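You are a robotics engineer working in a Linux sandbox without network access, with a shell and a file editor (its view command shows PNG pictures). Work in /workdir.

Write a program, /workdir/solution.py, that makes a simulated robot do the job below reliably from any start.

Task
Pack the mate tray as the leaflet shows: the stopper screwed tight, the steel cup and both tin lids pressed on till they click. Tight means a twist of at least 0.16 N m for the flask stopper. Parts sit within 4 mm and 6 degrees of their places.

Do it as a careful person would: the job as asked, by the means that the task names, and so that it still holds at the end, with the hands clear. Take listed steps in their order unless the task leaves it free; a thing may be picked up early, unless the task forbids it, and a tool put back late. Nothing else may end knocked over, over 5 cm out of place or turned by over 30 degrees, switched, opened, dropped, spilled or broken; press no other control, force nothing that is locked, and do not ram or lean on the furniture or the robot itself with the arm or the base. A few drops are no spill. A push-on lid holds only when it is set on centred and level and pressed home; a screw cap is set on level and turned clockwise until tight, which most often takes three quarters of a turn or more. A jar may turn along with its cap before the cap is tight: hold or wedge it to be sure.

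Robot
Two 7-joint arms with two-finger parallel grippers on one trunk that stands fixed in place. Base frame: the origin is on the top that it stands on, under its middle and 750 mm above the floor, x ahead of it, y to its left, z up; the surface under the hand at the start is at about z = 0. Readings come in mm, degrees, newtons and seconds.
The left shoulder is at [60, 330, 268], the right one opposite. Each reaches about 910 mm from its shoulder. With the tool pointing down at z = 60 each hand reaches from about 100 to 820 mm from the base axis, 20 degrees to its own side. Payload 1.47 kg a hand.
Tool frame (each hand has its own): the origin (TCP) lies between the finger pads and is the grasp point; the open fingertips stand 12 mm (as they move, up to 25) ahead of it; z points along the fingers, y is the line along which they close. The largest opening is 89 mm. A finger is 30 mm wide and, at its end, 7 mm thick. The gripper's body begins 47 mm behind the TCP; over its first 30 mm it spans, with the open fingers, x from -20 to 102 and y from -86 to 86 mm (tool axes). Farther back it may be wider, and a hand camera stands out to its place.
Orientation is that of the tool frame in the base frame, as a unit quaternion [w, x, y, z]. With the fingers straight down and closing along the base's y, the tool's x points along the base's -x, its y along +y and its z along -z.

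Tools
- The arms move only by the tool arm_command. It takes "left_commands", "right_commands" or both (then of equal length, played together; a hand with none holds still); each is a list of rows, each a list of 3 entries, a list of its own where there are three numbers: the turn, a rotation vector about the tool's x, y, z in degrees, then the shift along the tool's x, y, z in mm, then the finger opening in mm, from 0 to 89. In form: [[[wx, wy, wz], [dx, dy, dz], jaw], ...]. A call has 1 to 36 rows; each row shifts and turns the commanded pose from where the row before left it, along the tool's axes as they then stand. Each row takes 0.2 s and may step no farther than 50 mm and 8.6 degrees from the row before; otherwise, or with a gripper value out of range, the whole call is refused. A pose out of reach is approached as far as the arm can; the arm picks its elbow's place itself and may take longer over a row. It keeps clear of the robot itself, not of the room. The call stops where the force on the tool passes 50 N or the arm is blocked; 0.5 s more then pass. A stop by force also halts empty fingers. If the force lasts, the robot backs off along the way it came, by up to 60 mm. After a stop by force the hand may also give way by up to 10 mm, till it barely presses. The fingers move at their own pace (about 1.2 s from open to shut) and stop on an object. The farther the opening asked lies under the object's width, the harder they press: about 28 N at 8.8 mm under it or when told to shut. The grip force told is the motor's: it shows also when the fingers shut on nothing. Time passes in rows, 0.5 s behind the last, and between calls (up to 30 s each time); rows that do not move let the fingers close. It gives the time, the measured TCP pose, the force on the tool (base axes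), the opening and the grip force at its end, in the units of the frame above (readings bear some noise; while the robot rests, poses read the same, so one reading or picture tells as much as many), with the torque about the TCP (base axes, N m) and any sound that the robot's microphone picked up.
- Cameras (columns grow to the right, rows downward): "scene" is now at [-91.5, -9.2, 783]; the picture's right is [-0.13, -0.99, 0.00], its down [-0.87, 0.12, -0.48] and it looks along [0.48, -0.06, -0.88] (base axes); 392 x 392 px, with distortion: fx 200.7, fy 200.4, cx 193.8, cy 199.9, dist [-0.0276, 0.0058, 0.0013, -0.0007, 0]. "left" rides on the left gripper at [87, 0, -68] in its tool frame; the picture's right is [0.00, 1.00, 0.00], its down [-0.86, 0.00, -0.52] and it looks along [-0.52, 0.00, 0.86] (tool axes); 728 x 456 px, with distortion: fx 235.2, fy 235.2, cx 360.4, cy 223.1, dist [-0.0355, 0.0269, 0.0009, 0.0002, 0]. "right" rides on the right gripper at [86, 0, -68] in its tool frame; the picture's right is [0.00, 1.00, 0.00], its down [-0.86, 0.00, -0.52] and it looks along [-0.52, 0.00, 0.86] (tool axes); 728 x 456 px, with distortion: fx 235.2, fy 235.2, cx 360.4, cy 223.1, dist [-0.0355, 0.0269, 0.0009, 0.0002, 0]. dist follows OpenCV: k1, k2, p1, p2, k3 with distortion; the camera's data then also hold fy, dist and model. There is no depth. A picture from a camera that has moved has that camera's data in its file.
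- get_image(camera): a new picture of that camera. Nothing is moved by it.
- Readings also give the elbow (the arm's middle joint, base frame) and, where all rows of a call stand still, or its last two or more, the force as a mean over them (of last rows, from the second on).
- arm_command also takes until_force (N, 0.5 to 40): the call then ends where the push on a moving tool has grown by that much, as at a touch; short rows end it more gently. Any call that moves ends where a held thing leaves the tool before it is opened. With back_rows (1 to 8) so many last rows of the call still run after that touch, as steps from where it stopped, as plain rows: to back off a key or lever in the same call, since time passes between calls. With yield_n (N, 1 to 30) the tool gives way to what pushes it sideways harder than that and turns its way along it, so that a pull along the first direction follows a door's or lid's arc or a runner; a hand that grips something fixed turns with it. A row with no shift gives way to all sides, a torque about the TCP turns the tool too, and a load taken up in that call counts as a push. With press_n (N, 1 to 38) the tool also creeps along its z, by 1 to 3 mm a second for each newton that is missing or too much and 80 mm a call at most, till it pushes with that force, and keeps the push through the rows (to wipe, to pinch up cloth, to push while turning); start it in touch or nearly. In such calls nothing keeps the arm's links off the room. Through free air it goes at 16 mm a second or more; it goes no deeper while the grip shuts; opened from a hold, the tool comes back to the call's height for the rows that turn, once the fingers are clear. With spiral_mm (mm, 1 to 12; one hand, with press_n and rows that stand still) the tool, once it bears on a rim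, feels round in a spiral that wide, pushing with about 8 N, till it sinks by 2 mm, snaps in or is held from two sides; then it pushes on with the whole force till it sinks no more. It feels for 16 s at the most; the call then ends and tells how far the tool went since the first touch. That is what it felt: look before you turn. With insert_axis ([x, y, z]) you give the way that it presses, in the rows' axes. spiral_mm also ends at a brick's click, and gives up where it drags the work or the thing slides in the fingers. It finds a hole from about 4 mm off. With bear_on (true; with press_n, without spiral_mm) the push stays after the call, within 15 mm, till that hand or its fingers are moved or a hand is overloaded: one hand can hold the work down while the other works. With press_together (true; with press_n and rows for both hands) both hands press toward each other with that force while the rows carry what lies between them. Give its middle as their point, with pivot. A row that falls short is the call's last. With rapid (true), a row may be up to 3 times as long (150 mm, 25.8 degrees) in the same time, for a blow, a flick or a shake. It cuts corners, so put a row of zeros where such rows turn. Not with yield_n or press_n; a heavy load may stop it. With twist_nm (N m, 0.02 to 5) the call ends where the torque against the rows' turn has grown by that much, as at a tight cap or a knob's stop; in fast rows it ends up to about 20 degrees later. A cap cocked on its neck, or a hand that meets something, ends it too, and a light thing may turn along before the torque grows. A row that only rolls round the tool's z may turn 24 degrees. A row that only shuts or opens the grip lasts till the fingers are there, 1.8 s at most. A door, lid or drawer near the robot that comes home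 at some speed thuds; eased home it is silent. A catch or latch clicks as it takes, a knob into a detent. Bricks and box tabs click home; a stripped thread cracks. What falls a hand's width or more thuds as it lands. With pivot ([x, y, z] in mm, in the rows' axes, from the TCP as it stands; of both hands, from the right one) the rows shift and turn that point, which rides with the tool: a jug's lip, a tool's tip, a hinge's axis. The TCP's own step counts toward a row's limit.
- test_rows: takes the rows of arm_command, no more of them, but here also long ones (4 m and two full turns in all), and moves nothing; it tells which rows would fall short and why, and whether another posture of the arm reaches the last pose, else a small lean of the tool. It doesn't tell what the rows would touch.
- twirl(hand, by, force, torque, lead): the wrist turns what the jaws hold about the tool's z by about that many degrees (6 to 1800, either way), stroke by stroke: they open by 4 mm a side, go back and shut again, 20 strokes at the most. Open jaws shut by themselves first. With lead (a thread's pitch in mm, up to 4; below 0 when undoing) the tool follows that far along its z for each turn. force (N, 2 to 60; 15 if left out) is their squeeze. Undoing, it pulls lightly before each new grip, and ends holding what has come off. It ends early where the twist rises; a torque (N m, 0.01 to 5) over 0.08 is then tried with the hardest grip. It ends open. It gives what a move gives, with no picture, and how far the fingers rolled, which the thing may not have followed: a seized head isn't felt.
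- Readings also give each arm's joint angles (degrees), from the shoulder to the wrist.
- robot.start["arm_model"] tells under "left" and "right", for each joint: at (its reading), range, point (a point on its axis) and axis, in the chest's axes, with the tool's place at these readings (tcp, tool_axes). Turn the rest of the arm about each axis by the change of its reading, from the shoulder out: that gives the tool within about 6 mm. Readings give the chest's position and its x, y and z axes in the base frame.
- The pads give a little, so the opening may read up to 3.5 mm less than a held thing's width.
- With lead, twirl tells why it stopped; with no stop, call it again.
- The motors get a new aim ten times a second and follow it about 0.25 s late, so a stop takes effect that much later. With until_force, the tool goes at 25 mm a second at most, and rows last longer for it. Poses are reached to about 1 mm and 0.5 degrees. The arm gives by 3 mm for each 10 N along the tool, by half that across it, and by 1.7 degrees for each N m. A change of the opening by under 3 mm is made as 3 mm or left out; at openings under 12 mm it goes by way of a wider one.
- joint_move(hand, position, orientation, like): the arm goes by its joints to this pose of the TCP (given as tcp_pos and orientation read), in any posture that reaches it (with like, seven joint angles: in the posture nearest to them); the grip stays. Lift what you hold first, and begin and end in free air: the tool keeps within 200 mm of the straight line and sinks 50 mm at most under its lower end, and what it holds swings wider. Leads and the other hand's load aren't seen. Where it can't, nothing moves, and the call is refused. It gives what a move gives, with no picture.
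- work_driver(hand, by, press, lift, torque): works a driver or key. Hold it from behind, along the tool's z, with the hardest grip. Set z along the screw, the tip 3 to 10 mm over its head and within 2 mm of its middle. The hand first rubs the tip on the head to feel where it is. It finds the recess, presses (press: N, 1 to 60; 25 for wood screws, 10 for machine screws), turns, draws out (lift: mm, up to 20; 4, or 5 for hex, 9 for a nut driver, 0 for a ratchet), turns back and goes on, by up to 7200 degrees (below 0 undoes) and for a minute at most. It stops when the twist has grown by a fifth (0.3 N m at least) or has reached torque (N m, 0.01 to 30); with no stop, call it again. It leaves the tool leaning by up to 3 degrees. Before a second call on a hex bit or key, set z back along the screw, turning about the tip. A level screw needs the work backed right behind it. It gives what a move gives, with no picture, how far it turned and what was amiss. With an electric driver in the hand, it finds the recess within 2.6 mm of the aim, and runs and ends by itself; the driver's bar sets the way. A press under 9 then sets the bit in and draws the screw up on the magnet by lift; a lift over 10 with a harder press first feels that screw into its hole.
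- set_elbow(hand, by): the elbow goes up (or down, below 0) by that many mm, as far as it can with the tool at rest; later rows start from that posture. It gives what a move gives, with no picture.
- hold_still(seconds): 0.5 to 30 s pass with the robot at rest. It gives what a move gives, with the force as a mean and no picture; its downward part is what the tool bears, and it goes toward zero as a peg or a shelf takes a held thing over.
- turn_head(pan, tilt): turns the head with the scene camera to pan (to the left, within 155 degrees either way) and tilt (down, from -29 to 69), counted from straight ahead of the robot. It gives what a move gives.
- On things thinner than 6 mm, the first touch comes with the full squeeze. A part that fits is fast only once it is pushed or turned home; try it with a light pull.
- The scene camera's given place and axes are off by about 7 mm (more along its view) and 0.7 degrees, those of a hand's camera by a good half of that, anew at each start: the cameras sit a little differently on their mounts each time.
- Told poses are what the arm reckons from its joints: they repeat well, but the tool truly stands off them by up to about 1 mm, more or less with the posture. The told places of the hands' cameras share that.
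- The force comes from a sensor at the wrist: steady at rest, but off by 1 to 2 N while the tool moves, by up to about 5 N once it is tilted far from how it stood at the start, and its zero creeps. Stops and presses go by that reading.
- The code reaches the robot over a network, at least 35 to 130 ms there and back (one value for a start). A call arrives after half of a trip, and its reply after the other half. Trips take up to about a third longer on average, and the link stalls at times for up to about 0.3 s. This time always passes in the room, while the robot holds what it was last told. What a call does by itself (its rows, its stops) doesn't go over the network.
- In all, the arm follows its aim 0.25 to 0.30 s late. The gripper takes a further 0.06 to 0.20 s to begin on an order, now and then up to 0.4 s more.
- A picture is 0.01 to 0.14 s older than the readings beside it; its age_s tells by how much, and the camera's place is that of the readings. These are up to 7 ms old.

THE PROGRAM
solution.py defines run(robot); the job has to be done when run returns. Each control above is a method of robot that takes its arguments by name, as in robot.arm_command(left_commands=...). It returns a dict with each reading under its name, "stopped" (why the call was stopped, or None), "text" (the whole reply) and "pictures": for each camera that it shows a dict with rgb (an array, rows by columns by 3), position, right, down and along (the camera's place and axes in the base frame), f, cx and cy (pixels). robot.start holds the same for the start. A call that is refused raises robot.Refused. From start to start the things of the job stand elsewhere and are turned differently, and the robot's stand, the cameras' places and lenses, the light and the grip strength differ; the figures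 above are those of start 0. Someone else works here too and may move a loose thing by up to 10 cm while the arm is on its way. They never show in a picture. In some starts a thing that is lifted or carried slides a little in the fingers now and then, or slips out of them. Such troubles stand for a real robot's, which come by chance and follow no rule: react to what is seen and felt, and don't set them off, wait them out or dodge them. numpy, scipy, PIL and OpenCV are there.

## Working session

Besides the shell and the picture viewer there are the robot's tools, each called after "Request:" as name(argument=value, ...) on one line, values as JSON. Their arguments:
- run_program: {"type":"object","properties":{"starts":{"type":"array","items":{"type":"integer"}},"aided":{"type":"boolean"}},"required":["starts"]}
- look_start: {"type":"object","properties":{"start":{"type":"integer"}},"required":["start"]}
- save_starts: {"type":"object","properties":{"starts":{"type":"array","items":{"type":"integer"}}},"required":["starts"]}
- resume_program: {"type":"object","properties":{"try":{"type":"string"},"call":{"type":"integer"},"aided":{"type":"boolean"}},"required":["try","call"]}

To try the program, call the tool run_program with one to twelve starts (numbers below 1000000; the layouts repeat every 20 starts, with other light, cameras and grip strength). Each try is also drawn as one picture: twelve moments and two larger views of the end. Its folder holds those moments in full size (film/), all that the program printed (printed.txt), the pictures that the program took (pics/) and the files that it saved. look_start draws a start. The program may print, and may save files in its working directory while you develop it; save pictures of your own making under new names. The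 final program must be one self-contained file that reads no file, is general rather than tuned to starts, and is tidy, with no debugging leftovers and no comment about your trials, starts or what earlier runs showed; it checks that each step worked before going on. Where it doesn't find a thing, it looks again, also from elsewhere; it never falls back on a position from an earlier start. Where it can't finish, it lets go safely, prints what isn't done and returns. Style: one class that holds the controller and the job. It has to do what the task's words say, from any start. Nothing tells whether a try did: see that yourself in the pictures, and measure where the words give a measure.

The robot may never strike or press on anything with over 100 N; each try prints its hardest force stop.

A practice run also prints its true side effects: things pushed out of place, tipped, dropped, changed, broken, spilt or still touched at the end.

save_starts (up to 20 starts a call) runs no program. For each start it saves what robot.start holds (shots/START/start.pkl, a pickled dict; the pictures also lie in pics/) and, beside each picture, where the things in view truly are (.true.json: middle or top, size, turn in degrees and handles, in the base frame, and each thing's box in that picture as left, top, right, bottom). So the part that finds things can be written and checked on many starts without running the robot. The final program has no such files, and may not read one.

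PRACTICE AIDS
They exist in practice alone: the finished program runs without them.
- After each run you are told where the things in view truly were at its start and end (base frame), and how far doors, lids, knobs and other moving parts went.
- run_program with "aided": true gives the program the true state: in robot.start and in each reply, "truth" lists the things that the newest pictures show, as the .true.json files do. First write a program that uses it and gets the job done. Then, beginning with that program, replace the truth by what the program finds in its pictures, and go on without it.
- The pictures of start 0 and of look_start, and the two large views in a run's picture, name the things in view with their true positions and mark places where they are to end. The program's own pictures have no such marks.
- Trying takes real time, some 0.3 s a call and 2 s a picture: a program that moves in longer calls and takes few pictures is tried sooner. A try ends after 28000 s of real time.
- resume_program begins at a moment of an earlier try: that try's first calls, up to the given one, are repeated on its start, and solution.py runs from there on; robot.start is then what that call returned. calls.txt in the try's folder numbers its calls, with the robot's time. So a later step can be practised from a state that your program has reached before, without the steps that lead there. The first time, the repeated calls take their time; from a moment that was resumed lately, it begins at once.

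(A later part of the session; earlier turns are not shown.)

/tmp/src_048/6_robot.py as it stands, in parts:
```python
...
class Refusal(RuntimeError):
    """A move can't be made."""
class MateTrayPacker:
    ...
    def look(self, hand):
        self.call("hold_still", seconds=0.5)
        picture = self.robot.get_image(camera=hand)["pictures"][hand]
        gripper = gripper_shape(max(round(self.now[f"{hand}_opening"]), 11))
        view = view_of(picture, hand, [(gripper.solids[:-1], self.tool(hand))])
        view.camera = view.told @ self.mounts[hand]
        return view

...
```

```bash
cd /workdir && ls src tools && cat tools/build.py && cat src/6_robot.py
```

```text
src:
1_geometry.py
2_things.py
3_arms.py
4_seeing.py
5_finding.py
6_robot.py
7_job.py

tools:
__pycache__
ba.py
base.py
build.py
c.py
cam.py
colfit.py
colstat.py
dev.py
dev2.py
dims.py
dims2.py
endcheck.py
fall.py
lg.sh
m.py
meas.py
mh.py
mkfall.py
mkset.py
mont.py
ms.sh
o.py
par.sh
plain.py
res.sh
show.py
slides.py
t_after.py
t_cover.py
t_edges.py
t_fall.py
t_find.py
t_fit.py
t_held.py
t_held2.py
t_held3.py
t_plan.py
t_rescue.py
t_route.py
t_why.py
truth.py
import sys,glob
files=sorted(glob.glob('/workdir/src/[0-9]*.py'))
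code=''.join(open(f).read() for f in files)
if len(sys.argv)>1: code+='\n\n'+open('/workdir/dev/'+sys.argv[1]+'.py').read()
for a in sys.argv[2:]: code=code.replace('\n'+a.split('=')[0]+'=','\n'+a+' #',1)
open('/workdir/solution.py','w').write(code); print(len(code.splitlines()),'lines')


# ---------------------------------------------------------------- the controller

OPEN, SHUT = 89, 0
CRUISE = 200      # whatever travels stays above this height
PARKED = 125      # an idle arm is turned outward by this much
HOVER = 60        # a hand looks and lifts this far over its grip
ATTEMPTS = 10     # tries for each part
STANDOFF = 90     # hands that meet in the air close in from this far
SPARE = 6         # what a plan leaves over at the arm's limits
OUTLOOKS = (420, 180), (360, 110), (360, -110)    # distance and turn of the hands for pictures of the whole table
MIDDLE = 320, 0   # where both hands work best
STILL = [0, 0, 0], [0, 0, 0]

# How far a part that lies too close to something is pushed, and how the tool may be tilted for that.
PUSH_LENGTHS = 50, 90
PUSH_TILTS = (0, 0), (-18, 0), (18, 0), (0, -20), (-38, 0), (38, 0)

# Where a part is tried next, if it doesn't go in at its measured place.
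OFFSETS = [(0, 0)] + [pose(rz=turn)[:2, 0] * reach
                      for reach, first in ((1.2, 0), (2.3, 30)) for turn in range(first, 360, 60)]
SLOT_OFFSETS = (0, 0), (-1.2, 0), (1.2, 0), (0, 0.9), (0, -0.9), (-2.4, 0), (2.4, 0), (-3.6, 0), (3.6, 0)


class Refusal(RuntimeError):
    """A move can't be made."""


class MateTrayPacker:
    """Finds the parts and packs them one by one, checking each step.

    A step that goes wrong raises RuntimeError; it is then tried again after a new look.
    """

    def __init__(self, robot):
        self.robot, self.now = robot, dict(robot.start)
        self.arms = {hand: arm_of(robot.start, hand) for hand in OTHER}
        self.mounts = {hand: pose() for hand in OTHER}
        self.aims = {hand: self.tool(hand) for hand in OTHER}
        self.jaws = {hand: OPEN for hand in OTHER}
        self.places = {"mast": pose(), **{f"{hand} base": pose(*self.arms[hand].base) for hand in OTHER}}
        self.seats = {name: (host, seat) for name, (host, seat, _) in HOLDERS.items()}
        self.tables = {}
        self.calibrated = False
        self.held = None
        self.packed = []
        self.attempt = None
        self.failures = []
        self.efforts = {}
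        self.clicked = False

    # ------------------------------------------------------------ moving

    def call(self, control, **arguments):
        try:
            self.now = getattr(self.robot, control)(**arguments)
        except self.robot.Refused as refusal:
            raise Refusal(f"{control} was refused: {refusal}") from None
        self.clicked |= "snap" in str(self.now.get("heard"))
        return self.now["stopped"]

    def tool(self, hand):
        w, x, y, z = self.now[f"{hand}_orientation"]
        return pose_from(self.now[f"{hand}_tcp_pos"], Rotation.from_quat([x, y, z, w]).as_matrix().T)

    def angles(self, hand):
        return np.array(self.now[f"{hand}_joint angles"])

    def play(self, hand, rows, **options):
        """Runs rows with one hand, and tells why they were stopped, if they were."""
        for first in range(0, len(rows), 36):
            if self.call("arm_command", **{f"{hand}_commands": rows[first:first + 36]}, **options):
                break
        for turn, shift, _ in rows:
            self.aims[hand] = self.aims[hand] @ pose(*shift, *turn)
        if self.now["stopped"] or "yield_n" in options:
            self.aims[hand] = self.tool(hand)
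        return self.now["stopped"]

    def head_for(self, hand, goal, step, turn_step=8.0, **options):
        return self.play(hand, rows_between(self.aims[hand], goal, self.jaws[hand], step, turn_step), **options)

    def move(self, hand, goal, step=35.0, turn_step=8.0, **options):
        """Goes straight to a pose through free air."""
        stopped = self.head_for(hand, goal, step, turn_step, **options)
        if stopped or np.linalg.norm(self.tool(hand)[:3, 3] - goal[:3, 3]) > 6:
            self.aims[hand] = self.tool(hand)
            raise RuntimeError(f"the {hand} hand fell short: {stopped}")

    def creep(self, hand, goal):
        """Goes among the things, slowly enough to stop at a touch."""
        self.move(hand, goal, 5.0, 3.0, until_force=5)

    def settle(self, hand, goal):
        """Goes to a pose nearby as exactly as the arm can."""
        self.swing(hand, goal, self.angles(hand))

    def set_jaws(self, hand, opening):
        self.jaws[hand] = opening
        self.play(hand, [[*STILL, opening]])

    def swing(self, hand, goal, angles):
        x, y, z, w = Rotation.from_matrix(goal[:3, :3]).as_quat()
        if self.call("joint_move", hand=hand, position=goal[:3, 3].tolist(),
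                     orientation=[w, x, y, z], like=angles.tolist()):
            self.aims[hand] = self.tool(hand)
            raise RuntimeError(f"the {hand} arm was stopped: {self.now['stopped']}")
        self.aims[hand] = goal

    def load(self, hand):
        return self.held if self.held and self.held.hand == hand else None

    def aloft(self, hand, tool, load):
        """The pose over this one, drawn in as far as reach demands, that passes over all parts."""
        arm, lowest = self.arms[hand], tool[2, 3] - 25
        if load:
            lowest = min(lowest, apply(tool @ load.pose, SHAPES[load.name].skin)[:, 2].min())
        above = raised(tool, max(CRUISE - lowest, 0))
        inward = pose(*pose(rz=bearing_of(arm, tool))[:3, 0] * -20)
        for _ in range(6):
            if self.elbow_room(hand, above) < 45 or (gap_between(pose(*arm.base), above) > 560
                                                     and angles_for(arm, raised(above, 12)) is None):
                above = inward @ above
        return above

    def room(self, tool, opening, load=None, ignore=None):
        """How far a hand and its load stay from the things."""
        things = [(SHAPES[name], place) for name, place in self.places.items() if name != ignore]
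        room = room_around(gripper_shape(round(opening)), tool, things)
        return room_around(SHAPES[load.name], tool @ load.pose, things, room) if load else room

    def elbow_room(self, hand, tool, opening=60):
        """How far a hand stays from the other arm, while that one is parked."""
        other, arm = OTHER[hand], self.arms[OTHER[hand]]
        things = [(SHAPES[f"{other} {part}"], pose(*arm.base, rz=turn))
                  for part, turn in (("arm", -PARKED * arm.side), ("base", 0))]
        return room_around(gripper_shape(round(opening)), tool, things, 45.0)

    def stance(self, hand, tool, spare=0):
        """The joint angles for a pose if the arm's links are free there, or None."""
        arm = self.arms[hand]
        angles = angles_for(arm, tool, spare / 2)
        if angles is None:
            return None
        links = links_of(arm, angles)
        wrist = links[12:][links[12:, 2] < 430]
        if len(wrist) and np.linalg.norm(wrist[:, :2] - arm.base[:2], axis=1).min() < 137 + spare:
            return None
        for name in ("mast", "wall", "leaflet"):
            if name in self.places and distance_to(
                    SHAPES[name].solids, apply(inverse(self.places[name]), links)).min() < 58 + spare:
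                return None
        return angles

    def legs(self, hand, start, goal, margin):
        """Poses with joint angles for a swing between two postures, or None if something is in its way."""
        arm, load = self.arms[hand], self.load(hand)
        change = np.abs(goal - start)
        tools = [posture(arm, angles)[0]
                 for angles in np.linspace(start, goal, int(max(change[:6].max() / 4, change[6] / 15)) + 3)]
        rooms = [min(self.room(tool, self.jaws[hand], load), self.elbow_room(hand, tool) - 20) for tool in tools]
        if min(rooms) < min(margin, rooms[0] - 1, rooms[-1] - 1):
            return None
        tilted = load and lean_of(tools[-1] @ DOWN) > 8 > max(lean_of(tools[end] @ load.pose) for end in (0, -1))
        count = int(max(change[0] / 100, change[6] / 60 if tilted else 0)) + 1
        legs = []
        for angles in np.linspace(start, goal, count + 1)[1:]:
            tool = posture(arm, angles)[0]
            if tilted:
                tool = upright(tool @ load.pose, tool[:3, 3]) @ inverse(load.pose)
            legs.append((tool, angles))
        return legs

    def travel(self, hand, goal):
        """Rises, swings over the things and comes straight down to a pose."""
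        self.park(OTHER[hand])
        self.rise(hand)
        self.swing_to(hand, self.aloft(hand, goal, self.load(hand)))
        if self.tool(hand)[2, 3] > goal[2, 3] + 3:
            self.move(hand, goal)

    def rise(self, hand):
        above = self.aloft(hand, self.tool(hand), self.load(hand))
        if above[2, 3] > self.tool(hand)[2, 3] + 5:
            self.move(hand, above)

    def detours(self, hand, tool):
        """Postures near a pose that lead away from the wall, the mast and the other arm."""
        arm, postures = self.arms[hand], []
        bearing, radius = bearing_of(arm, tool), gap_between(pose(*arm.base), tool)
        for turn, distance in ((0, 360), (-15, np.clip(radius, 330, 600)), (-15, 400), (-30, max(radius, 260))):
            detour = around(arm, bearing + turn * np.sign(bearing), distance, max(tool[2, 3], 320))
            detour[:3, :3] = pose(rz=turn * np.sign(bearing))[:3, :3] @ tool[:3, :3]
            postures.append(angles_for(arm, detour))
        return [angles for angles in postures if angles is not None]

    def routes(self, hand, goal):
        """The free ways to a pose, the straight one first; each is a list of poses with joint angles."""
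        start, end = self.angles(hand), angles_for(self.arms[hand], goal)
        leaving, coming = self.detours(hand, self.tool(hand)), self.detours(hand, goal)
        routes = [[], *([via] for via in coming + leaving), *([a, b] for a in leaving for b in coming)]
        for margin, route in product((20, 10), routes) if end is not None else ():
            legs = [self.legs(hand, *pair, margin) for pair in zip([start, *route], [*route, end])]
            if None not in legs:
                yield sum(legs, [])[:-1] + [(goal, end)]

    def swing_to(self, hand, goal):
        """Swings to a pose, by a detour if need be."""
        for route in self.routes(hand, goal):
            with suppress(Refusal):
                for tool, angles in route:
                    self.swing(hand, tool, angles)
                return
        raise Refusal(f"the {hand} hand has no free way")

    def park(self, hand):
        arm = self.arms[hand]
        rest = around(arm, -PARKED * arm.side, 440, 335)
        if gap_between(self.tool(hand), rest) > 20:
            self.rise(hand)
            self.swing_to(hand, rest)

    # ------------------------------------------------------------ looking

    def look(self, hand):
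        self.call("hold_still", seconds=0.5)
        picture = self.robot.get_image(camera=hand)["pictures"][hand]
        gripper = gripper_shape(max(round(self.now[f"{hand}_opening"]), 11))
        view = view_of(picture, hand, [(gripper.solids[:-1], self.tool(hand))])
        view.camera = view.told @ self.mounts[hand]
        return view

    def scene(self):
        """Where all things are, the held part included."""
        if self.held:
            return {**self.places, self.held.name: self.tool(self.held.hand) @ self.held.pose}
        return dict(self.places)

    def with_contents(self, name, place):
        """The places of a thing and of all that sits in it."""
        places = {name: place}
        for part, (host, seat) in self.seats.items():
            if host == name:
                places.update(self.with_contents(part, place @ seat))
        return places

    def put(self, name, place):
        self.places.update(self.with_contents(name, place))
        if name == "leaflet":
            self.places["wall"] = pose(place[0, 3] + 97, rz=-90)

    def measure(self, views, name, span=4.0):
        """Measures a thing near its known place; tells how much of it is in sight, and what share is confirmed."""
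        if name in SEATED and self.is_in_place(name):
            return self.measure_cap(views, name)
        places, start = self.scene(), self.places[name]
        standing = lean_of(start) < 1
        pivot = start if standing else pose(*apply(start, SHAPES[name].middle))
        turn = 0.0 if standing and SHAPES[name].is_round else 3.0
        end_on = standing and "divider" in name and all(
            abs(apply(inverse(start), view.camera[:3, 3])[1]) < 35 for view in views)
        spans = (0 if end_on else span, span, 0, 0, 0, turn)
        places[name] = best_shift(views, name, places, pivot, lattice(spans, (0.8, 0.8, 1, 1, 1, 1.5)))
        leeway = (3, 3, 0.7, 0.25, 0.25, turn) if name == "tray" else spans
        seen, share = fit_edges(views, places, {name: (pivot, leeway)})[name]
        if name == "tray":
            places[name] = at_height(upright(places[name], apply(places[name], (0, 0, SHAPES[name].high[2]))), 0)
        if name == "straw" and standing:  # it mirrors its surroundings, so fewer of its edges show
            share += 0.1
        return places[name], seen, share

    def measure_cap(self, views, name):
        """Looks for a cap on its host, where it sits higher and may be cocked till it is fastened."""
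        (host, seat), play = self.seats[name], SEATED[name] / 2
        pivot, spans = raised(self.places[host] @ seat, play), (1, 1, play, 4, 4, 0)
        places = {**self.scene(), name: pivot}
        places[name] = best_shift(views, name, places, pivot, lattice(spans, (1, 1, 1, 2, 2, 1)))
        return pivot, *fit_edges(views, places, {name: (pivot, spans)})[name]

    def confirm(self, views, name, span=4.0):
        place, seen, share = self.measure(views, name, span)
        if share < 0.35:
            raise RuntimeError(f"the {name} isn't where it was expected")
        if seen > 40:
            self.put(name, place)

    def measure_held(self, view):
        """Measures how the held part sits in the fingers, where it may slide down or tip; tells whether that worked."""
        name, tool, places = self.held.name, self.tool(self.held.hand), self.scene()
< truncated lines 350-441 >
...=None)

    def find(self, views, name, area=WHOLE_TABLE, astray=False):
        """Searches the pictures for a thing; tells whether they show it.

        A thing that has gone astray may have fallen over, and gets a close look where it seems to be.
        """
        best = self.likeliest(views, name, area, astray and name in STEPS)
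        if astray and best and (best.edges < 0.45 or lean_of(best.place) > 3):
            spot = best.place @ pose(*SHAPES[name].middle)
            views += self.views_of(self.held.hand if self.held else hand_near(spot), spot)
            best = self.likeliest(views, name, area_around(spot, 120), name in STEPS)
        if best is None or best.edges < 0.3:
            return False
        self.put(name, best.place)
        return True

    def seek(self, views, names, needed, astray=False):
        """Finds the things, looking from elsewhere while the pictures don't show all that are needed."""
        for outlook in (None, *OUTLOOKS[::-1]):
            if outlook:
                views += self.overview(*outlook)
            names = [name for name in names if not self.find(views, name, astray=astray) and name in needed]
            if not names:
                return
        raise RuntimeError(f"the {names[0]} is nowhere to be seen")

    def calibrate(self, views):
        """Fits the cameras' seats on the hands and the things' places to each other."""
        loose = {name: (place, (3, 3, 0, 0, 0, 2 if SHAPES[name].repeat and name != "straw" else 0))
                 for name, place in self.places.items() if SHAPES[name].edges}
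        self.calibrated = True
        return fit_edges(views, self.places, loose, (6, 5, 4, 3, 2, 1.5, 1.5), self.mounts)

    def survey(self):
        """Finds all things on the table, first by their colours, then by their edges."""
        for hand in OTHER:
            self.move(hand, at_height(self.tool(hand), 335))
        views = self.overview(*OUTLOOKS[0])
        self.seek(views, LOOSE, set(LOOSE) - {"carton"})
        for hand in reversed(self.arms):
            views += self.views_of(hand, self.places["tray"])
        self.calibrate(views)
        self.seek(views, [name for name in LOOSE if SHAPES[name].edges
                          and not self.find(views, name, area_around(self.places[name], 15))], LOOSE)
        return self.calibrate(views)

    def look_again(self, hand, name, spot):
        """Looks around the spot of a mishap, and searches for all that isn't where it was; tells what is missing."""
        views, missing = self.views_of(hand, spot), []
        things = [*(each for each in LOOSE if SHAPES[each].edges), name]
        for thing in sorted(dict.fromkeys(things), key=lambda each: each in self.places):
            if thing in self.packed or thing == name and (self.held or name == "stopper" and self.is_in_place(name)):
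                continue
            share = 0.0
            if thing in self.places:
                place, seen, share = self.measure(views, thing)
                if share > 0.4 and seen > 30:
                    self.put(thing, place)
                if (gap_between(self.places[thing], spot) > 200 or share > 0.4 and thing in self.seats
                        or thing != name and (share > 0.4 or seen < 60) or not views):
                    continue
            self.seats.pop(thing, None)
            if not self.find(views, thing, area_around(spot, 230), astray=True) and share <= 0.4:
                missing.append(thing)
        return views, missing

    # ------------------------------------------------------------ planning

    def effort(self, load, tool, opening):
        """What it costs to bring a hand down to a pose to take or leave a load; infinite if that can't be done."""
        key = load.hand, opening, (np.round(tool, 2) + 0.0).tobytes()
        if key not in self.efforts:
            self.efforts[key] = self.effort_anew(load, tool, opening)
        return self.efforts[key]

    def effort_anew(self, load, tool, opening):
        hand, hover = load.hand, raised(tool, HOVER)
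        if apply(tool, gripper_shape(round(opening)).skin)[:, 2].min() < 0:
            return np.inf
        angles = self.stance(hand, tool, SPARE)
        if angles is None or self.stance(hand, hover, SPARE) is None:
            return np.inf
        room, elbow_room = self.room(tool, opening, None, load.name), self.elbow_room(hand, tool, opening)
        above = self.aloft(hand, hover, load)
        if room <= 2 or self.stance(hand, above) is None:
            return np.inf
        for share in (0, 0.3, 0.6, 1):
            between = hover + share * (above - hover)
            room = min(room, self.room(between, opening, None, load.name))
            elbow_room = min(elbow_room, self.elbow_room(hand, between, opening))
            if room <= 2 or elbow_room < 8 or (gap_between(hover, between) > 1
                                               and self.room(between, opening, load, load.name) < 6):
                return np.inf
        radius = gap_between(pose(*self.arms[hand].base), tool)
        failures = sum(hand == other and np.abs(tool - failed)[:3, :3].max() < 0.4 and gap_between(tool, failed) < 40
                       for other, failed in self.failures)
        return (5 * failures + 20 / room + (45 - elbow_room) ** 2 / 50 + max(abs(angles[6]) - 110, 0) / 25
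                + max(abs(radius - 420) - 150, 0) / 50)

    def best_goal(self, load, goals):
        """The cheapest of the goals for a part in a hand, with its cost."""
        costs = []
        for goal in goals:
            tool = goal @ inverse(load.pose)
            blind = (self.places["tray"] - tool)[:3, 3] @ tool[:3, 0]
            costs.append(self.effort(load, tool, load.width + 9) + max(blind, -30) / 25)
        return goals[np.argmin(costs)], min(costs)

    def best_transfer(self, name, source, goals, tilts):
        """The cheapest hand, grip and goal for carrying a part from the source to one of the goals, or None."""
        model, best = SHAPES[name], Record(cost=np.inf)
        jaw = model.jaw + 10 * (lean_of(source) > 12 and "divider" in name)
        source = righted(name, source)
        for tilt in tilts:
            level_grips = [grip for grip in grips_of(name, tilt) if abs((source @ grip)[2, 1]) < 0.14]
            for hand, grip in product(OTHER, level_grips):
                plan = Record(name=name, hand=hand, pose=inverse(grip), width=model.width, jaw=jaw)
                plan.cost = self.effort(plan, source @ grip, jaw) + abs(tilt) / 6
                if plan.cost < best.cost:
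                    plan.goal, cost = self.best_goal(plan, goals)
                    plan.cost += cost + abs(wrap(yaw_of(plan.goal) - yaw_of(source))) / 200
                    best = min(best, plan, key=lambda each: each.cost)
            if best.cost < abs(tilt) / 6 + 4:
                break
        return best if best.cost < np.inf else None

    def homes(self, name, exact):
        """A part's place in the tray, turned as the leaflet draws it or in any way that fits."""
        host, place, _ = STEPS[name]
        turn = SHAPES[name].repeat if exact or "divider" in name else 0
        return [self.places[host] @ place @ pose(rz=angle) for angle in range(0, 360, turn or 15)]

    def plan_packing(self, name, source):
        """A way to pack a part; if that is easy enough, turned just as the leaflet draws it."""
        tilts = (0, -15, 15, -25, 25) if STEPS[name][0] == "tray" else (0,)
        plan = self.best_transfer(name, source, self.homes(name, True), tilts)
        if SHAPES[name].repeat and (plan is None or plan.cost > 12):
            plan = self.best_transfer(name, source, self.homes(name, False), tilts)
        return plan

    def free_spots(self, name):
        """The best spots on the table for setting a part down."""
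        points = np.array([(x, y, 10.0) for x in range(180, 481, 25) for y in range(-275, 276, 25)])
        room = np.min([distance_to(SHAPES[other].solids, apply(inverse(place), points))
                       for other, place in self.places.items() if other != name], axis=0)
        merit = np.minimum(room, 95) - np.linalg.norm(points[:, :2] - MIDDLE, axis=1) / 15
        return [pose(*points[index, :2]) for index in np.argsort(-merit)[:12] if room[index] > 45]

    def plan_relay(self, name):
        """A way to stand a part on a free spot from which it can be packed, or None."""
        for spot in self.free_spots(name) if name not in HOLDERS else ():
            if self.plan_packing(name, spot):
                goals = [spot @ pose(rz=turn) for turn in range(0, 360, 15)]
                plan = self.best_transfer(name, self.places[name], goals, (0, -15, 15, -25, 25, -35, 35))
                if plan:
                    return plan
        return None

    def meeting_for(self, giving, taking):
        """A part's pose in the air at which one hand can give it to the other, with its cost."""
        grips = {each.hand: inverse(each.pose) for each in (giving, taking)}
        room = min(room_around(gripper_shape(round(giving.jaw)), grips[giving.hand] @ pose(z=-back),
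                               [(gripper_shape(taking.jaw), grips[taking.hand])]) for back in (0, 20))
        for roll in (0, -30, 30, -60, 60, -90, 90, -120, 120, -150, 150, 180) if room > 2 else ():
            place = meeting(self.arms[giving.hand].side, *grips.values(), roll)
            tools = [(hand, place @ grip @ pose(z=-back)) for hand, grip in grips.items() for back in (0, STANDOFF)]
            if all(tool[2, 2] < 0.1 and self.stance(hand, tool, 20) is not None for hand, tool in tools):
                return place, 20 / room
        return None, np.inf

    def pinchings(self, name, source):
        """The ways to pick up a part that has fallen over, the cheapest first."""
        plans = []
        for (pinch, width, bite), hand, play in product(pinches_of(name, source), OTHER, (16, 7)):
            plan = Record(name=name, hand=hand, pose=inverse(pinch), width=width, jaw=width + play)
            tool = raised(source @ pinch, 2)  # the fingertips may come down to what the part lies on
            plan.cost = self.effort(plan, tool, plan.jaw) + lean_of(tool @ DOWN) / 10 + 4 / bite + (16 - play) / 2
            if plan.cost < np.inf and self.room(tool, width - 4, None, name) > 0:
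                plans.append(plan)
        return sorted(plans, key=lambda plan: plan.cost)

    def plan_handover(self, name):
        """A way for one hand to pick up a part that has fallen over and for the other to take it, or None."""
        model, best = SHAPES[name], Record(cost=np.inf)
        for giving in self.pinchings(name, self.places[name]):
            for grip in grips_of(name, 0) if giving.cost < best.cost - 2 else ():
                square = np.abs(giving.pose[1, :3] @ grip[:3, :2]).max() > 0.99 or "divider" in name
                taking = Record(name=name, hand=OTHER[giving.hand], pose=inverse(grip),
                                width=model.width, jaw=model.jaw)
                place, cost = self.meeting_for(giving, taking) if square else (None, np.inf)
                if place is not None:
                    cost += giving.cost + min(self.best_goal(taking, self.homes(name, False))[1], 30)
                    if cost < best.cost:
                        best = Record(cost=cost, giving=giving, taking=taking, place=place)
        return best if best.cost < np.inf else None

    def room_for(self, name, place):
        """How far a part at this pose stays from the other things."""
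        return room_around(SHAPES[name], place,
                           [(SHAPES[other], where) for other, where in self.places.items() if other != name])

    def plan_removal(self, name):
        """A way to lay a fallen part on a free spot, where it can be gripped anywhere, or None."""
        model, source = SHAPES[name], self.places[name]
        for plan in self.pinchings(name, source)[:8]:
            lowest = min(apply(source, model.skin)[:, 2].min(),
                         apply(source @ inverse(plan.pose), gripper_shape(round(plan.width)).skin)[:, 2].min())
            lying = pose(*-apply(source, model.middle)[:2], 0.5 - lowest) @ source
            goals = [spot @ pose(rz=turn) @ lying for spot in self.free_spots(name) for turn in range(0, 360, 45)]
            goals = sorted(goals, key=lambda goal: -self.room_for(name, goal))[:24]
            if goals and self.room_for(name, goals[-1]) > 5:
                plan.goal, cost = self.best_goal(plan, goals)
                if cost < np.inf:
                    return plan
        return None

    def strokes(self, name, way, length):
        """The first and last tool poses with which shut fingers can push a part along the x of a frame."""
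        part, fingers = [(SHAPES[name], self.places[name])], gripper_shape(SHUT)
        skin = apply(inverse(way) @ self.places[name], SHAPES[name].skin)
        for tilt, aside, turn in product(PUSH_TILTS, (0, -8, 8), range(0, 360, 90)):
            tool = pose(skin[:, 0].min() - 22, aside, 0, *tilt) @ pose(z=finger_reach(SHUT), rz=turn) @ DOWN
            height, room = 1.5 - apply(tool, fingers.skin)[:, 2].min(), -np.inf
            while room <= 2 and height < skin[:, 2].max() - 2:
                path = [way @ pose(along, 0, height) @ tool for along in np.linspace(0, length + 10, 6)]
                room = min(self.room(each, SHUT, None, name) for each in path)
                height += max(2.1 - room, 3)
            if room > 2 and room_around(fingers, path[0], part) > 2 and any(
                    room_around(fingers, each, part) < -1.5 for each in path):
                yield path[0], path[-1]

    def plan_push(self, name):
        """A way to push a fallen part toward the open, best to where the fingers fit around it, or None."""
        source, pushes = self.places[name], []
        middle = apply(source, SHAPES[name].middle)[:2]
        for turn, length in product(range(0, 360, 15), PUSH_LENGTHS):
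            way = pose(*middle, rz=heading_of(name, source) + turn)
            path = [pose(*way[:3, 0] * along) @ source for along in np.linspace(0, length, 5)]
            rooms = [self.room_for(name, place) for place in path]
            if min(rooms) > min(rooms[0], 0) - 1.5:
                merit = (40 * bool(self.pinchings(name, path[-1])) + rooms[-1] - abs(wrap(turn, 90)) / 3 - length / 10
                         - np.linalg.norm(middle + length * way[:2, 0] - MIDDLE) / 10)
                pushes.append((merit, way, length))
        for _, way, length in sorted(pushes, key=lambda push: -push[0]):
            for (first, last), hand in product(self.strokes(name, way, length), OTHER):
                plan = Record(name=name, hand=hand, pose=inverse(first) @ source, first=first, last=last)
                if self.effort(plan, first, SHUT) < np.inf and self.effort(plan, last, SHUT) < np.inf:
                    return plan
        return None
```

```bash
cd /workdir && cat src/7_job.py
```

```text
    # ------------------------------------------------------------ handling

    def feel_down(self, hand, stages, force, **options):
        """Goes down by stages of (depth, mm a row) till the push has grown by that force."""
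        down, rows = self.tool(hand)[:3, :3].T @ (0, 0, -1), []
        for depth, step in stages:
            count = int(np.ceil(depth / step))
            rows += [[[0, 0, 0], (down * depth / max(count, 1)).tolist(), self.jaws[hand]]] * count
        return self.play(hand, rows, until_force=force, **options)

    def lean(self, hand, force):
        """Bears down harder by that force, without being pushed aside; tells the force reached."""
        give = give_of(self.arms[hand], self.angles(hand))
        self.head_for(hand, pose(*-force * give) @ self.aims[hand], 4.0)
        return self.now[f"{hand}_ft_force"][2]

    def holds(self, hand, width):
        self.set_jaws(hand, SHUT)
        return abs(self.now[f"{hand}_opening"] - width) < 3

    def reach_for(self, name, hand, grip, opening):
        """Closes in on a thing, looking at it on the way."""
        def over(height):
            return raised(righted(name, self.places[name]) @ grip, height)

        def check():
            if lean_of(self.places[name]) < 35:  # a fallen part has just had a close look
                self.confirm([self.look(hand)], name)

        self.attempt = hand, over(0)
        self.travel(hand, self.aloft(hand, over(HOVER + 10), None))
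        self.jaws[hand] = opening
        check()
        self.creep(hand, over(HOVER))
        check()
        self.settle(hand, over(HOVER))
        self.creep(hand, over(0))
        check()

    def take(self, plan):
        """Grips a part as planned and lifts it."""
        name, hand, grip = plan.name, plan.hand, inverse(plan.pose)
        if "divider" in name:
            self.attempt = hand, self.places[name] @ grip
            self.confirm(self.views_of(hand, self.places[name]), name, 8.0)
        self.reach_for(name, hand, grip, plan.jaw)
        if not self.holds(hand, plan.width):
            raise RuntimeError(f"the fingers didn't get the {name}")
        self.seats.pop(name, None)
        source = righted(name, self.places.pop(name))
        x, _, z = (inverse(self.tool(hand)) @ source - plan.pose)[:3, 3]
        self.held = Record(name=name, hand=hand, pose=pose(x, 0, z) @ plan.pose, width=plan.width,
                           rest=source if lean_of(plan.pose @ DOWN) > 55 else None, seat=None, tried=False)
        self.move(hand, raised(self.aims[hand], HOVER), 12)

    def hand_over(self, plan):
        """Passes the held part to the other hand."""
        name, giver, taker = self.held.name, self.held.hand, plan.taking.hand
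        giving, taking = plan.place @ inverse(self.held.pose), plan.place @ inverse(plan.taking.pose)
        self.held.tried = True
        self.travel(giver, giving)
        self.set_jaws(taker, plan.taking.jaw)
        self.swing_to(taker, taking @ pose(z=-STANDOFF))
        try:
            self.creep(taker, taking)
            if not self.holds(taker, plan.taking.width):
                raise RuntimeError(f"the {taker} hand didn't get the {name}")
        except RuntimeError:
            self.set_jaws(taker, plan.taking.jaw)
            self.move(taker, taking @ pose(z=-STANDOFF), 15)
            raise
        self.set_jaws(giver, plan.giving.jaw)
        self.held = Record(name=name, hand=taker, pose=plan.taking.pose, width=plan.taking.width,
                           rest=None, seat=None, tried=False)
        self.attempt = taker, taking
        self.move(giver, giving @ pose(z=-STANDOFF), 15)

    def push(self, plan):
        """Pushes a fallen part along with shut fingers."""
        hand = plan.hand
        self.attempt = hand, plan.first
        self.travel(hand, raised(plan.first, HOVER))
        self.set_jaws(hand, SHUT)
        self.creep(hand, plan.first)
        self.head_for(hand, plan.last, 4.0, until_force=6)
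        self.move(hand, raised(self.aims[hand], HOVER), 15)
        self.set_jaws(hand, OPEN)

    def leave(self, host, seat):
        """Notes that the held part now sits in a host."""
        self.seats[self.held.name] = host, seat
        self.places[self.held.name], self.held = self.places[host] @ seat, None

    def withdraw(self, hand, opening):
        self.set_jaws(hand, opening)
        self.move(hand, raised(self.aims[hand], HOVER), 15)

    def set_down(self, place):
        """Sets the held part on the table."""
        name, hand = self.held.name, self.held.hand
        self.attempt = hand, place @ inverse(self.held.pose)
        self.travel(hand, self.aloft(hand, raised(place @ inverse(self.held.pose), 30), self.held))
        self.measure_held(self.look(hand))
        self.creep(hand, raised(place @ inverse(self.held.pose), 30))
        self.feel_down(hand, [(40, 1.5)], 4)
        opening = min(self.held.width + 22, OPEN)
        self.places[name], self.held = place, None
        self.withdraw(hand, opening)

    def sink(self, home, depth):
        """Feels the held part down toward the tool's home pose; tells whether it got there."""
        name, hand = self.held.name, self.held.hand

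        def height():
            return self.tool(hand)[2, 3] - home[2, 3]

        if "divider" in name and self.feel_down(hand, [(min(14, height() - 4), 1.2)], 5, yield_n=1):
            return False
        for leaning in (False, True):
            if leaning and "divider" in name and height() > 30:
                break
            if leaning:
                self.lean(hand, 8)
                self.lean(hand, -8)
            slow = np.clip(height() - depth + 8, 0, max(height() - 4, 0))
            self.feel_down(hand, [(slow, 1.2), (height() - 4 - slow, 4), (16, 1.5)], 3)
            if height() < SEATED.get(name, min(13, depth - 3)):
                return True
        return False

    def insert(self, host, seat, depth):
        """Lines the held part up over its seat in the host, and feels it in."""
        name, hand = self.held.name, self.held.hand

        def over(height):
            return raised(self.places[host] @ seat @ inverse(self.held.pose), height)

        def line_up():
            view = self.look(hand)
            if not self.measure_held(view):
                raise RuntimeError(f"the {name} doesn't sit in the fingers as it should")
            self.confirm([view], host)
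            if self.stance(hand, over(0)) is None or self.room(over(0), self.held.width + 9) < 0:
                self.held.tried = True
                raise RuntimeError(f"the {name} can't be put in as it is held")

        self.attempt, self.clicked = (hand, over(0)), False
        self.travel(hand, self.aloft(hand, over(depth + 25), self.held))
        line_up()
        self.creep(hand, over(depth + 12))
        for x, y in SLOT_OFFSETS if "divider" in name else OFFSETS:
            line_up()
            self.settle(hand, pose(*over(0)[:3, :2] @ (x, y)) @ over(depth + 7))
            if self.sink(over(0), depth):
                break
            if "divider" in name:  # if it was stopped over the rim, it has slid down in the fingers
                self.held.pose = self.held.pose @ pose(z=min(over(depth)[2, 3] - self.tool(hand)[2, 3], 0))
            self.move(hand, at_height(self.aims[hand], over(depth + 12)[2, 3]), 10)
        else:
            self.held.tried = True
            raise RuntimeError(f"the {name} doesn't go into the {host}")
        if name not in SEATED or name == "cup":
            self.lean(hand, 9)
            self.lean(hand, -9)

    def set_aside(self):
        """Sets the held part on a free spot, or, if it was picked up lying, back where it lay."""
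        load, self.efforts = self.held, {}
        if load.rest is not None:
            return self.set_down(load.rest)
        for spot in self.free_spots(load.name):
            goal, cost = self.best_goal(load, [spot @ pose(rz=turn) for turn in range(0, 360, 15)])
            if cost < np.inf:
                return self.set_down(goal)
        raise RuntimeError(f"there is no room to set the {load.name} down")

    def put_back(self):
        """Puts the held part into its holder if it has one, or else sets it aside."""
        load, self.efforts = self.held, {}
        if load.name not in HOLDERS or load.rest is not None:
            return self.set_aside()
        host, seat, depth = HOLDERS[load.name]
        goal, cost = self.best_goal(load, [self.places[host] @ seat @ pose(rz=turn)
                                           for turn in range(0, 360, 180 if "divider" in load.name else 15)])
        if cost == np.inf:
            return self.set_aside()
        seat = inverse(self.places[host]) @ goal
        self.insert(host, seat, depth)
        self.leave(host, seat)
        return self.withdraw(load.hand, SHAPES[load.name].jaw)

    def touch_top(self, hand, name):
        """Sets the shut fingertips on a packed part; tells how far it stands over its place."""
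        top = self.places[name][:3, 3] + (0, 0, SHAPES[name].high[2] + finger_reach(SHUT))
        self.set_jaws(hand, SHUT)
        self.settle(hand, pose_from(top + (0, 0, 14), self.tool(hand)[:3, :3].T))
        self.feel_down(hand, [(22, 1.5)], 3)
        return self.tool(hand)[2, 3] - top[2]

    def press_on(self, hand, name):
        """Presses on a lid or the cup, harder and harder, till it clicks."""
        if self.touch_top(hand, name) < -6:
            host, _ = self.seats.pop(name)
            raise RuntimeError(f"the {name} isn't on the {host}")
        rest, force = self.aims[hand], 0.0
        for _ in range(8):
            force = self.lean(hand, min(10, 47 - force))
            if self.clicked or force > 45.5:
                break
        self.head_for(hand, rest, 5.0)
        self.move(hand, raised(rest, 30), 15)
        if not self.clicked:
            raise RuntimeError(f"the {name} didn't click")

    def free_turn(self, hand, hold):
        """The first and last angle of the longest stroke that the hand has room for about a pose."""
        limits = []
        for direction in (-10, 10):
            limit, wrist = 0, angles_for(self.arms[hand], hold)[6]
            while abs(limit) < 170:
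                tool = hold @ pose(rz=limit + direction)
                angles = self.stance(hand, tool)
                if (angles is None or abs(angles[6] - wrist) > 30 or self.elbow_room(hand, tool) < 20
                        or self.room(tool, 50, None, "stopper") < 3):
                    break
                limit, wrist = limit + direction, angles[6]
            limits.append(limit)
        return max(limits[0], limits[1] - 170), limits[1]

    def twist(self, hand, angle, force, turn_step, torque):
        """Turns the stopper while pressing the flask down, so that the flask can't turn along.

        Tells whether the torque was reached.
        """
        self.lean(hand, force)
        torque -= min(self.now[f"{hand}_ft_torque"][2], 0.05)
        goal = self.aims[hand] @ pose(z=angle * 3 / 360, rz=angle)
        stopped = self.head_for(hand, goal, 5.0, turn_step, twist_nm=torque)
        if not stopped:
            self.lean(hand, -force)
        return "torque" in str(stopped)

    def regrip(self, hand, tool):
        self.set_jaws(hand, SHAPES["stopper"].width + 10)
        self.move(hand, tool, turn_step=24)
        self.settle(hand, tool)
        if not self.holds(hand, SHAPES["stopper"].width):
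            raise RuntimeError("the fingers lost the stopper")

    def screw(self, hand):
        """Runs the stopper down its thread by strokes, then tightens it."""
        hold = at_height(self.tool(hand), self.places["flask"][2, 3] + 183)
        first, last = self.free_turn(hand, hold)
        seated = last > 20 and self.twist(hand, last, 22, 10, 0.15)
        for _ in range(1300 // max(last - first, 40)):
            self.regrip(hand, hold @ pose(rz=first))
            if seated:
                break
            seated = self.twist(hand, last - first, 22, 10, 0.15)
        for force in (28, 38):
            if self.twist(hand, min(last - first, 60), force, 2.5, 0.33):
                return
            self.regrip(hand, hold @ pose(rz=first))
        raise RuntimeError("the stopper didn't get tight")

    # ------------------------------------------------------------ the job

    def is_in_place(self, name):
        return name in self.seats and self.seats[name][0] == STEPS[name][0]

    def pick_up_fallen(self, name):
        """Gets a fallen part upright into a hand, or else moves it to where that can be done."""
        if plan := self.plan_handover(name):
            self.take(plan.giving)
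            self.hand_over(plan)
            self.efforts = {}
            goal, cost = self.best_goal(self.held, self.homes(name, True))
            if cost > 12:
                goal, cost = self.best_goal(self.held, self.homes(name, False))
            return goal if cost < np.inf else self.put_back()
        if plan := self.plan_removal(name):
            self.take(plan)
            self.set_down(plan.goal)
        elif plan := self.plan_push(name):
            self.push(plan)
        else:
            raise RuntimeError(f"neither hand can get hold of the {name}")
        del self.places[name]
        self.take_stock(plan.hand, name, self.tool(plan.hand))
        return None

    def fetch(self, name):
        """Takes a part with a grip that can pack it; if need be, it is first moved or stood up."""
        for _ in range(4):
            self.efforts, self.attempt = {}, (hand_near(self.places[name]), self.places[name])
            plan, goal = self.plan_packing(name, self.places[name]), None
            relay = self.plan_relay(name) if plan is None or plan.cost > 12 else None
            if relay and (plan is None or relay.cost < plan.cost - 4):
                self.take(relay)
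                self.set_down(relay.goal)
            elif plan:
                self.take(plan)
                goal = plan.goal
            else:
                goal = self.pick_up_fallen(name)
            if goal is not None:
                self.held.seat = inverse(self.places[STEPS[name][0]]) @ goal
                return
        raise RuntimeError(f"neither hand can fetch the {name}")

    def stow(self, name):
        """Puts the held part into its place, fastens it and checks it."""
        (host, _, depth), hand, seat = STEPS[name], self.held.hand, self.held.seat
        self.insert(host, seat, depth)
        self.leave(host, seat)
        if name == "stopper":
            return self.tighten(hand)
        self.withdraw(hand, SHAPES[name].width + 9)
        self.confirm([self.look(hand)], name)
        if host != "tray":
            self.press_on(hand, name)

    def tighten(self, hand):
        """Screws down the stopper, on which the hand's fingers lie, and checks it."""
        self.screw(hand)
        self.withdraw(hand, SHAPES["stopper"].width + 9)
        if self.touch_top(hand, "stopper") > 3:
            raise RuntimeError("the stopper isn't down on its seat")

    def finish(self, name):
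        """Carries a part's step on from where it stands."""
        if not self.is_in_place(name) or STEPS[name][0] != "tray" and name != "stopper" and not self.clicked:
            if not self.held:
                self.fetch(name)
            self.stow(name)
        elif name == "stopper":
            self.efforts = {}
            plan = self.best_transfer(name, self.places[name], [self.places[name]], (0,))
            if plan is None:
                raise RuntimeError("neither hand can reach the stopper")
            self.reach_for("flask", plan.hand, self.seats[name][1] @ inverse(plan.pose), plan.jaw)
            self.regrip(plan.hand, self.aims[plan.hand])
            self.tighten(plan.hand)

    def get_clear(self):
        """Lifts the working hand after a mishap; tells where that happened."""
        hand, spot = self.attempt
        with suppress(Refusal):
            self.settle(hand, self.tool(hand))
        if not self.held:
            self.set_jaws(hand, min(self.now[f"{hand}_opening"] + 9, OPEN))
        elif not self.holds(hand, self.held.width):
            spot, self.held = self.scene()[self.held.name], None
            self.set_jaws(hand, 30)
        self.rise(hand)
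        return hand, spot

    def take_stock(self, hand, name, spot):
        """Looks where things are now; a held part is put back if it hinders that, or is of no use as it is held."""
        views, missing = self.look_again(hand, name, spot)
        needed = {name, STEPS[name][0]}.intersection(missing)
        if self.held and (needed or self.held.tried or self.held.seat is None):
            self.put_back()
        elif self.held:
            self.held.tried = True
        self.seek(views, missing, needed, astray=True)

    def recover(self, name):
        self.failures.append(self.attempt)
        hand, spot = self.get_clear()
        self.take_stock(hand, name, spot)

    def pack(self, name):
        """Does one step of the leaflet; tells whether it worked."""
        for attempt in range(ATTEMPTS):
            try:
                if attempt:
                    self.recover(name)
                self.finish(name)
                self.packed.append(name)
                return True
            except RuntimeError as trouble:
                self.report(trouble)
        return False

    def report(self, trouble):
        print(f"Trouble: {trouble}.")

    def clear_away(self):
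        """Sets down what is held, and takes both hands away."""
        for let_go in (self.put_back, self.set_aside, self.set_aside):
            try:
                if len(self.packed) < len(STEPS) and self.attempt:
                    self.get_clear()
                if self.held:
                    let_go()
                for hand in OTHER:
                    self.park(hand)
                return
            except RuntimeError as trouble:
                self.report(trouble)

    def run(self):
        try:
            self.survey()
            for name in STEPS:
                if not self.pack(name):
                    break
        except Exception as trouble:
            self.report(trouble)
        self.clear_away()
        left = [name for name in STEPS if name not in self.packed]
        print(f"Not packed: {', '.join(left)}." if left else "The tray is packed.")


def run(robot):
    MateTrayPacker(robot).run()
```

```bash
cd /workdir && python - <<'E'
import re
p='src/6_robot.py'; s=open(p).read()
s=s.replace('''class Refusal(RuntimeError):
    """A move can't be made."""


''','')
s=s.replace('''    A step that goes wrong raises RuntimeError; it is then tried again after a new look.
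''','''    A step that goes wrong or is refused raises one of the troubles; it is then tried again after a new look.
''')
s=s.replace('''        self.robot, self.now = robot, dict(robot.start)
''','''        self.robot, self.now = robot, dict(robot.start)
        self.troubles = RuntimeError, robot.Refused
''')
s=s.replace('''        try:
            self.now = getattr(self.robot, control)(**arguments)
        except self.robot.Refused as refusal:
            raise Refusal(f"{control} was refused: {refusal}") from None
''','''        self.now = getattr(self.robot, control)(**arguments)
''')
s=s.replace('suppress(Refusal)','suppress(self.robot.Refused)').replace('raise Refusal(','raise self.robot.Refused(')
open(p,'w').write(s)
p='src/7_job.py'; s=open(p).read()
s=s.replace('suppress(Refusal)','suppress(self.robot.Refused)').replace('except RuntimeError','except self.troubles')
open(p,'w').write(s)
E
grep -n "Refusal\|except \|suppress(\|^class " src/*.py dev/aided.py; diff -r /tmp/src_048 src; python tools/build.py; awk 'length>120' solution.py | wc -l; python -c "import ast;ast.parse(open('solution.py').read())"; python -m pyflakes solution.py 2>&1 | head
```

```text
src/6_robot.py:26:class MateTrayPacker:
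src/6_robot.py:205:            with suppress(self.robot.Refused):
src/6_robot.py:308:                    with suppress(self.robot.Refused):
src/7_job.py:69:        except self.troubles:
src/7_job.py:349:        with suppress(self.robot.Refused):
src/7_job.py:383:            except self.troubles as trouble:
src/7_job.py:401:            except self.troubles as trouble:
src/7_job.py:410:        except Exception as trouble:
dev/aided.py:3:class Dev(MateTrayPacker):
dev/aided.py:47:            with suppress(RuntimeError): s.move(hand,s.aims[hand]@pose(rx=how[1],ry=how[2]))
dev/aided.py:50:            with suppress(RuntimeError): s.move(hand,g)
dev/aided.py:64:                    with suppress(RuntimeError): s.get_clear()
dev/aided.py:73:            except RuntimeError: pass
dev/aided.py:99:    except Exception as e:
diff -r /tmp/src_048/6_robot.py src/6_robot.py
26,29d25
< class Refusal(RuntimeError):
<     """A move can't be made."""
< 
< 
33c29
<     A step that goes wrong raises RuntimeError; it is then tried again after a new look.
---
>     A step that goes wrong or is refused raises one of the troubles; it is then tried again after a new look.
37a34
>         self.troubles = RuntimeError, robot.Refused
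56,59c53
<         try:
<             self.now = getattr(self.robot, control)(**arguments)
<         except self.robot.Refused as refusal:
<             raise Refusal(f"{control} was refused: {refusal}") from None
---
>         self.now = getattr(self.robot, control)(**arguments)
211c205
<             with suppress(Refusal):
---
>             with suppress(self.robot.Refused):
215c209
<         raise Refusal(f"the {hand} hand has no free way")
---
>         raise self.robot.Refused(f"the {hand} hand has no free way")
314c308
<                     with suppress(Refusal):
---
>                     with suppress(self.robot.Refused):
diff -r /tmp/src_048/7_job.py src/7_job.py
69c69
<         except RuntimeError:
---
>         except self.troubles:
349c349
<         with suppress(Refusal):
---
>         with suppress(self.robot.Refused):
383c383
<             except RuntimeError as trouble:
---
>             except self.troubles as trouble:
401c401
<             except RuntimeError as trouble:
---
>             except self.troubles as trouble:
1974 lines
0
python3.13: No module named pyflakes
```

```bash
cd /workdir && sed -n 245,350p src/6_robot.py
```

```text
            self.places["wall"] = pose(place[0, 3] + 97, rz=-90)

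    def measure(self, views, name, span=4.0):
        """Measures a thing near its known place; tells how much of it is in sight, and what share is confirmed."""
        if name in SEATED and self.is_in_place(name):
            return self.measure_cap(views, name)
        places, start = self.scene(), self.places[name]
        standing = lean_of(start) < 1
        pivot = start if standing else pose(*apply(start, SHAPES[name].middle))
        turn = 0.0 if standing and SHAPES[name].is_round else 3.0
        end_on = standing and "divider" in name and all(
            abs(apply(inverse(start), view.camera[:3, 3])[1]) < 35 for view in views)
        spans = (0 if end_on else span, span, 0, 0, 0, turn)
        places[name] = best_shift(views, name, places, pivot, lattice(spans, (0.8, 0.8, 1, 1, 1, 1.5)))
        leeway = (3, 3, 0.7, 0.25, 0.25, turn) if name == "tray" else spans
        seen, share = fit_edges(views, places, {name: (pivot, leeway)})[name]
        if name == "tray":
            places[name] = at_height(upright(places[name], apply(places[name], (0, 0, SHAPES[name].high[2]))), 0)
        if name == "straw" and standing:  # it mirrors its surroundings, so fewer of its edges show
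            share += 0.1
        return places[name], seen, share

    def measure_cap(self, views, name):
        """Looks for a cap on its host, where it sits higher and may be cocked till it is fastened."""
        (host, seat), play = self.seats[name], SEATED[name] / 2
        pivot, spans = raised(self.places[host] @ seat, play), (1, 1, play, 4, 4, 0)
        places = {**self.scene(), name: pivot}
        places[name] = best_shift(views, name, places, pivot, lattice(spans, (1, 1, 1, 2, 2, 1)))
        return pivot, *fit_edges(views, places, {name: (pivot, spans)})[name]

    def confirm(self, views, name, span=4.0):
        place, seen, share = self.measure(views, name, span)
        if share < 0.35:
            raise RuntimeError(f"the {name} isn't where it was expected")
        if seen > 40:
            self.put(name, place)

    def measure_held(self, view):
        """Measures how the held part sits in the fingers, where it may slide down or tip; tells whether that worked."""
        name, tool, places = self.held.name, self.tool(self.held.hand), self.scene()
        view, pads = without_edges(view, places, name), tool @ pose(z=finger_reach(self.held.width) - 8)
        pivot = upright(pads @ DOWN, pads[:3, 3])
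        slide = 0 if "divider" in name else 10  # a divider is seen end on, and shows only its side shift
        spans = (0, 1, slide, 0, 12 if SHAPES[name].high[2] > 50 else 0, 0)
        places[name] = best_shift([view], name, places, pivot, lattice(spans, (1, 0.5, 1, 1, 1, 1)))
        leeway = np.where(spans, (1, 0.7, 1, 1, 1, 1), (0.1, 0, 0, 0.3, 0.1, 0.1))
        _, share = fit_edges([view], places, {name: (pivot, leeway)})[name]
        if share < 0.25:
            return False
        self.held.pose = inverse(tool) @ places[name]
        return True

    # ------------------------------------------------------------ finding

    def views_of(self, hand, place):
        """Close pictures of a place from three sides."""
        arm, views = self.arms[hand], []
        bearing, radius = bearing_of(arm, place), gap_between(pose(*arm.base), place)
        for turn in (180, 60, -60):
            for height, inward in ((225, 0), (225, 60), (290, 0), (290, 80), (300, 160)):
                tool = around(arm, bearing, max(radius - inward, 250 + inward), height, turn)
                if (self.stance(hand, tool, SPARE) is not None and self.room(tool, OPEN, self.load(hand)) > 25
                        and self.elbow_room(hand, tool, OPEN) > 40):
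                    with suppress(self.robot.Refused):
                        self.travel(hand, tool)
                        views.append(self.look(hand))
                        break
        return views

    def overview(self, radius, turn):
        """Pictures of the whole table."""
        views = []
        for hand, arm in self.arms.items():
            self.set_jaws(hand, OPEN)
            for bearing in (-55, -15, 25, 60):
                self.travel(hand, around(arm, bearing * arm.side, radius, 335, turn))
                views.append(self.look(hand))
            self.tables.setdefault(hand, table_colour(views[-4:]))
        return views

    def spots_of(self, name, fallen):
        """The coloured spots of a thing and of what stands out of it."""
        spots = {colour: points for colour, points in SHAPES[name].spots.items() if colour != "table" or not fallen}
        for part, place in list(self.with_contents(name, pose()).items())[1:]:
            colour, points = next(iter(SHAPES[part].spots.items()))
            points = np.c_[apply(place, points[:, :3]), points[:, 3:] @ place[:3, :3].T]
            points = points[points[:, 2] > SHAPES[name].high[2] + 2]
            if len(points):
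                spots.setdefault(colour, points)
        return spots

    def sightings(self, views, name, area, fallen):
        """The places where the pictures may show a thing, each with its scores for colours and edges."""
        spots, scene, own = self.spots_of(name, fallen), self.scene(), self.with_contents(name, pose())
        others = {other: place for other, place in scene.items() if other not in own}
        masked = {"leaflet", "carton", *STEPS} if fallen else {"leaflet"}
        known = {other: place for other, place in others.items()
                 if other in masked or not SHAPES[other].spots or next(iter(spots)) in SHAPES[other].spots}
        supports = {other: place for other, place in others.items() if SHAPES[other].edges}
        middle, turns = SHAPES[name].middle, [pose()]
        if name == "tray" or fallen and len(spots) == 1:  # its colours don't tell which way round it is
            turns.append(pose(rz=180) if name == "tray" else pose(*2 * middle, rx=180))
        heights = height_map(others) if fallen else None
        poses, scores = search(views, self.tables, name, spots, area, known, heights)
        for found, colours in zip(poses, scores):
            if not (self.calibrated and SHAPES[name].edges):
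```

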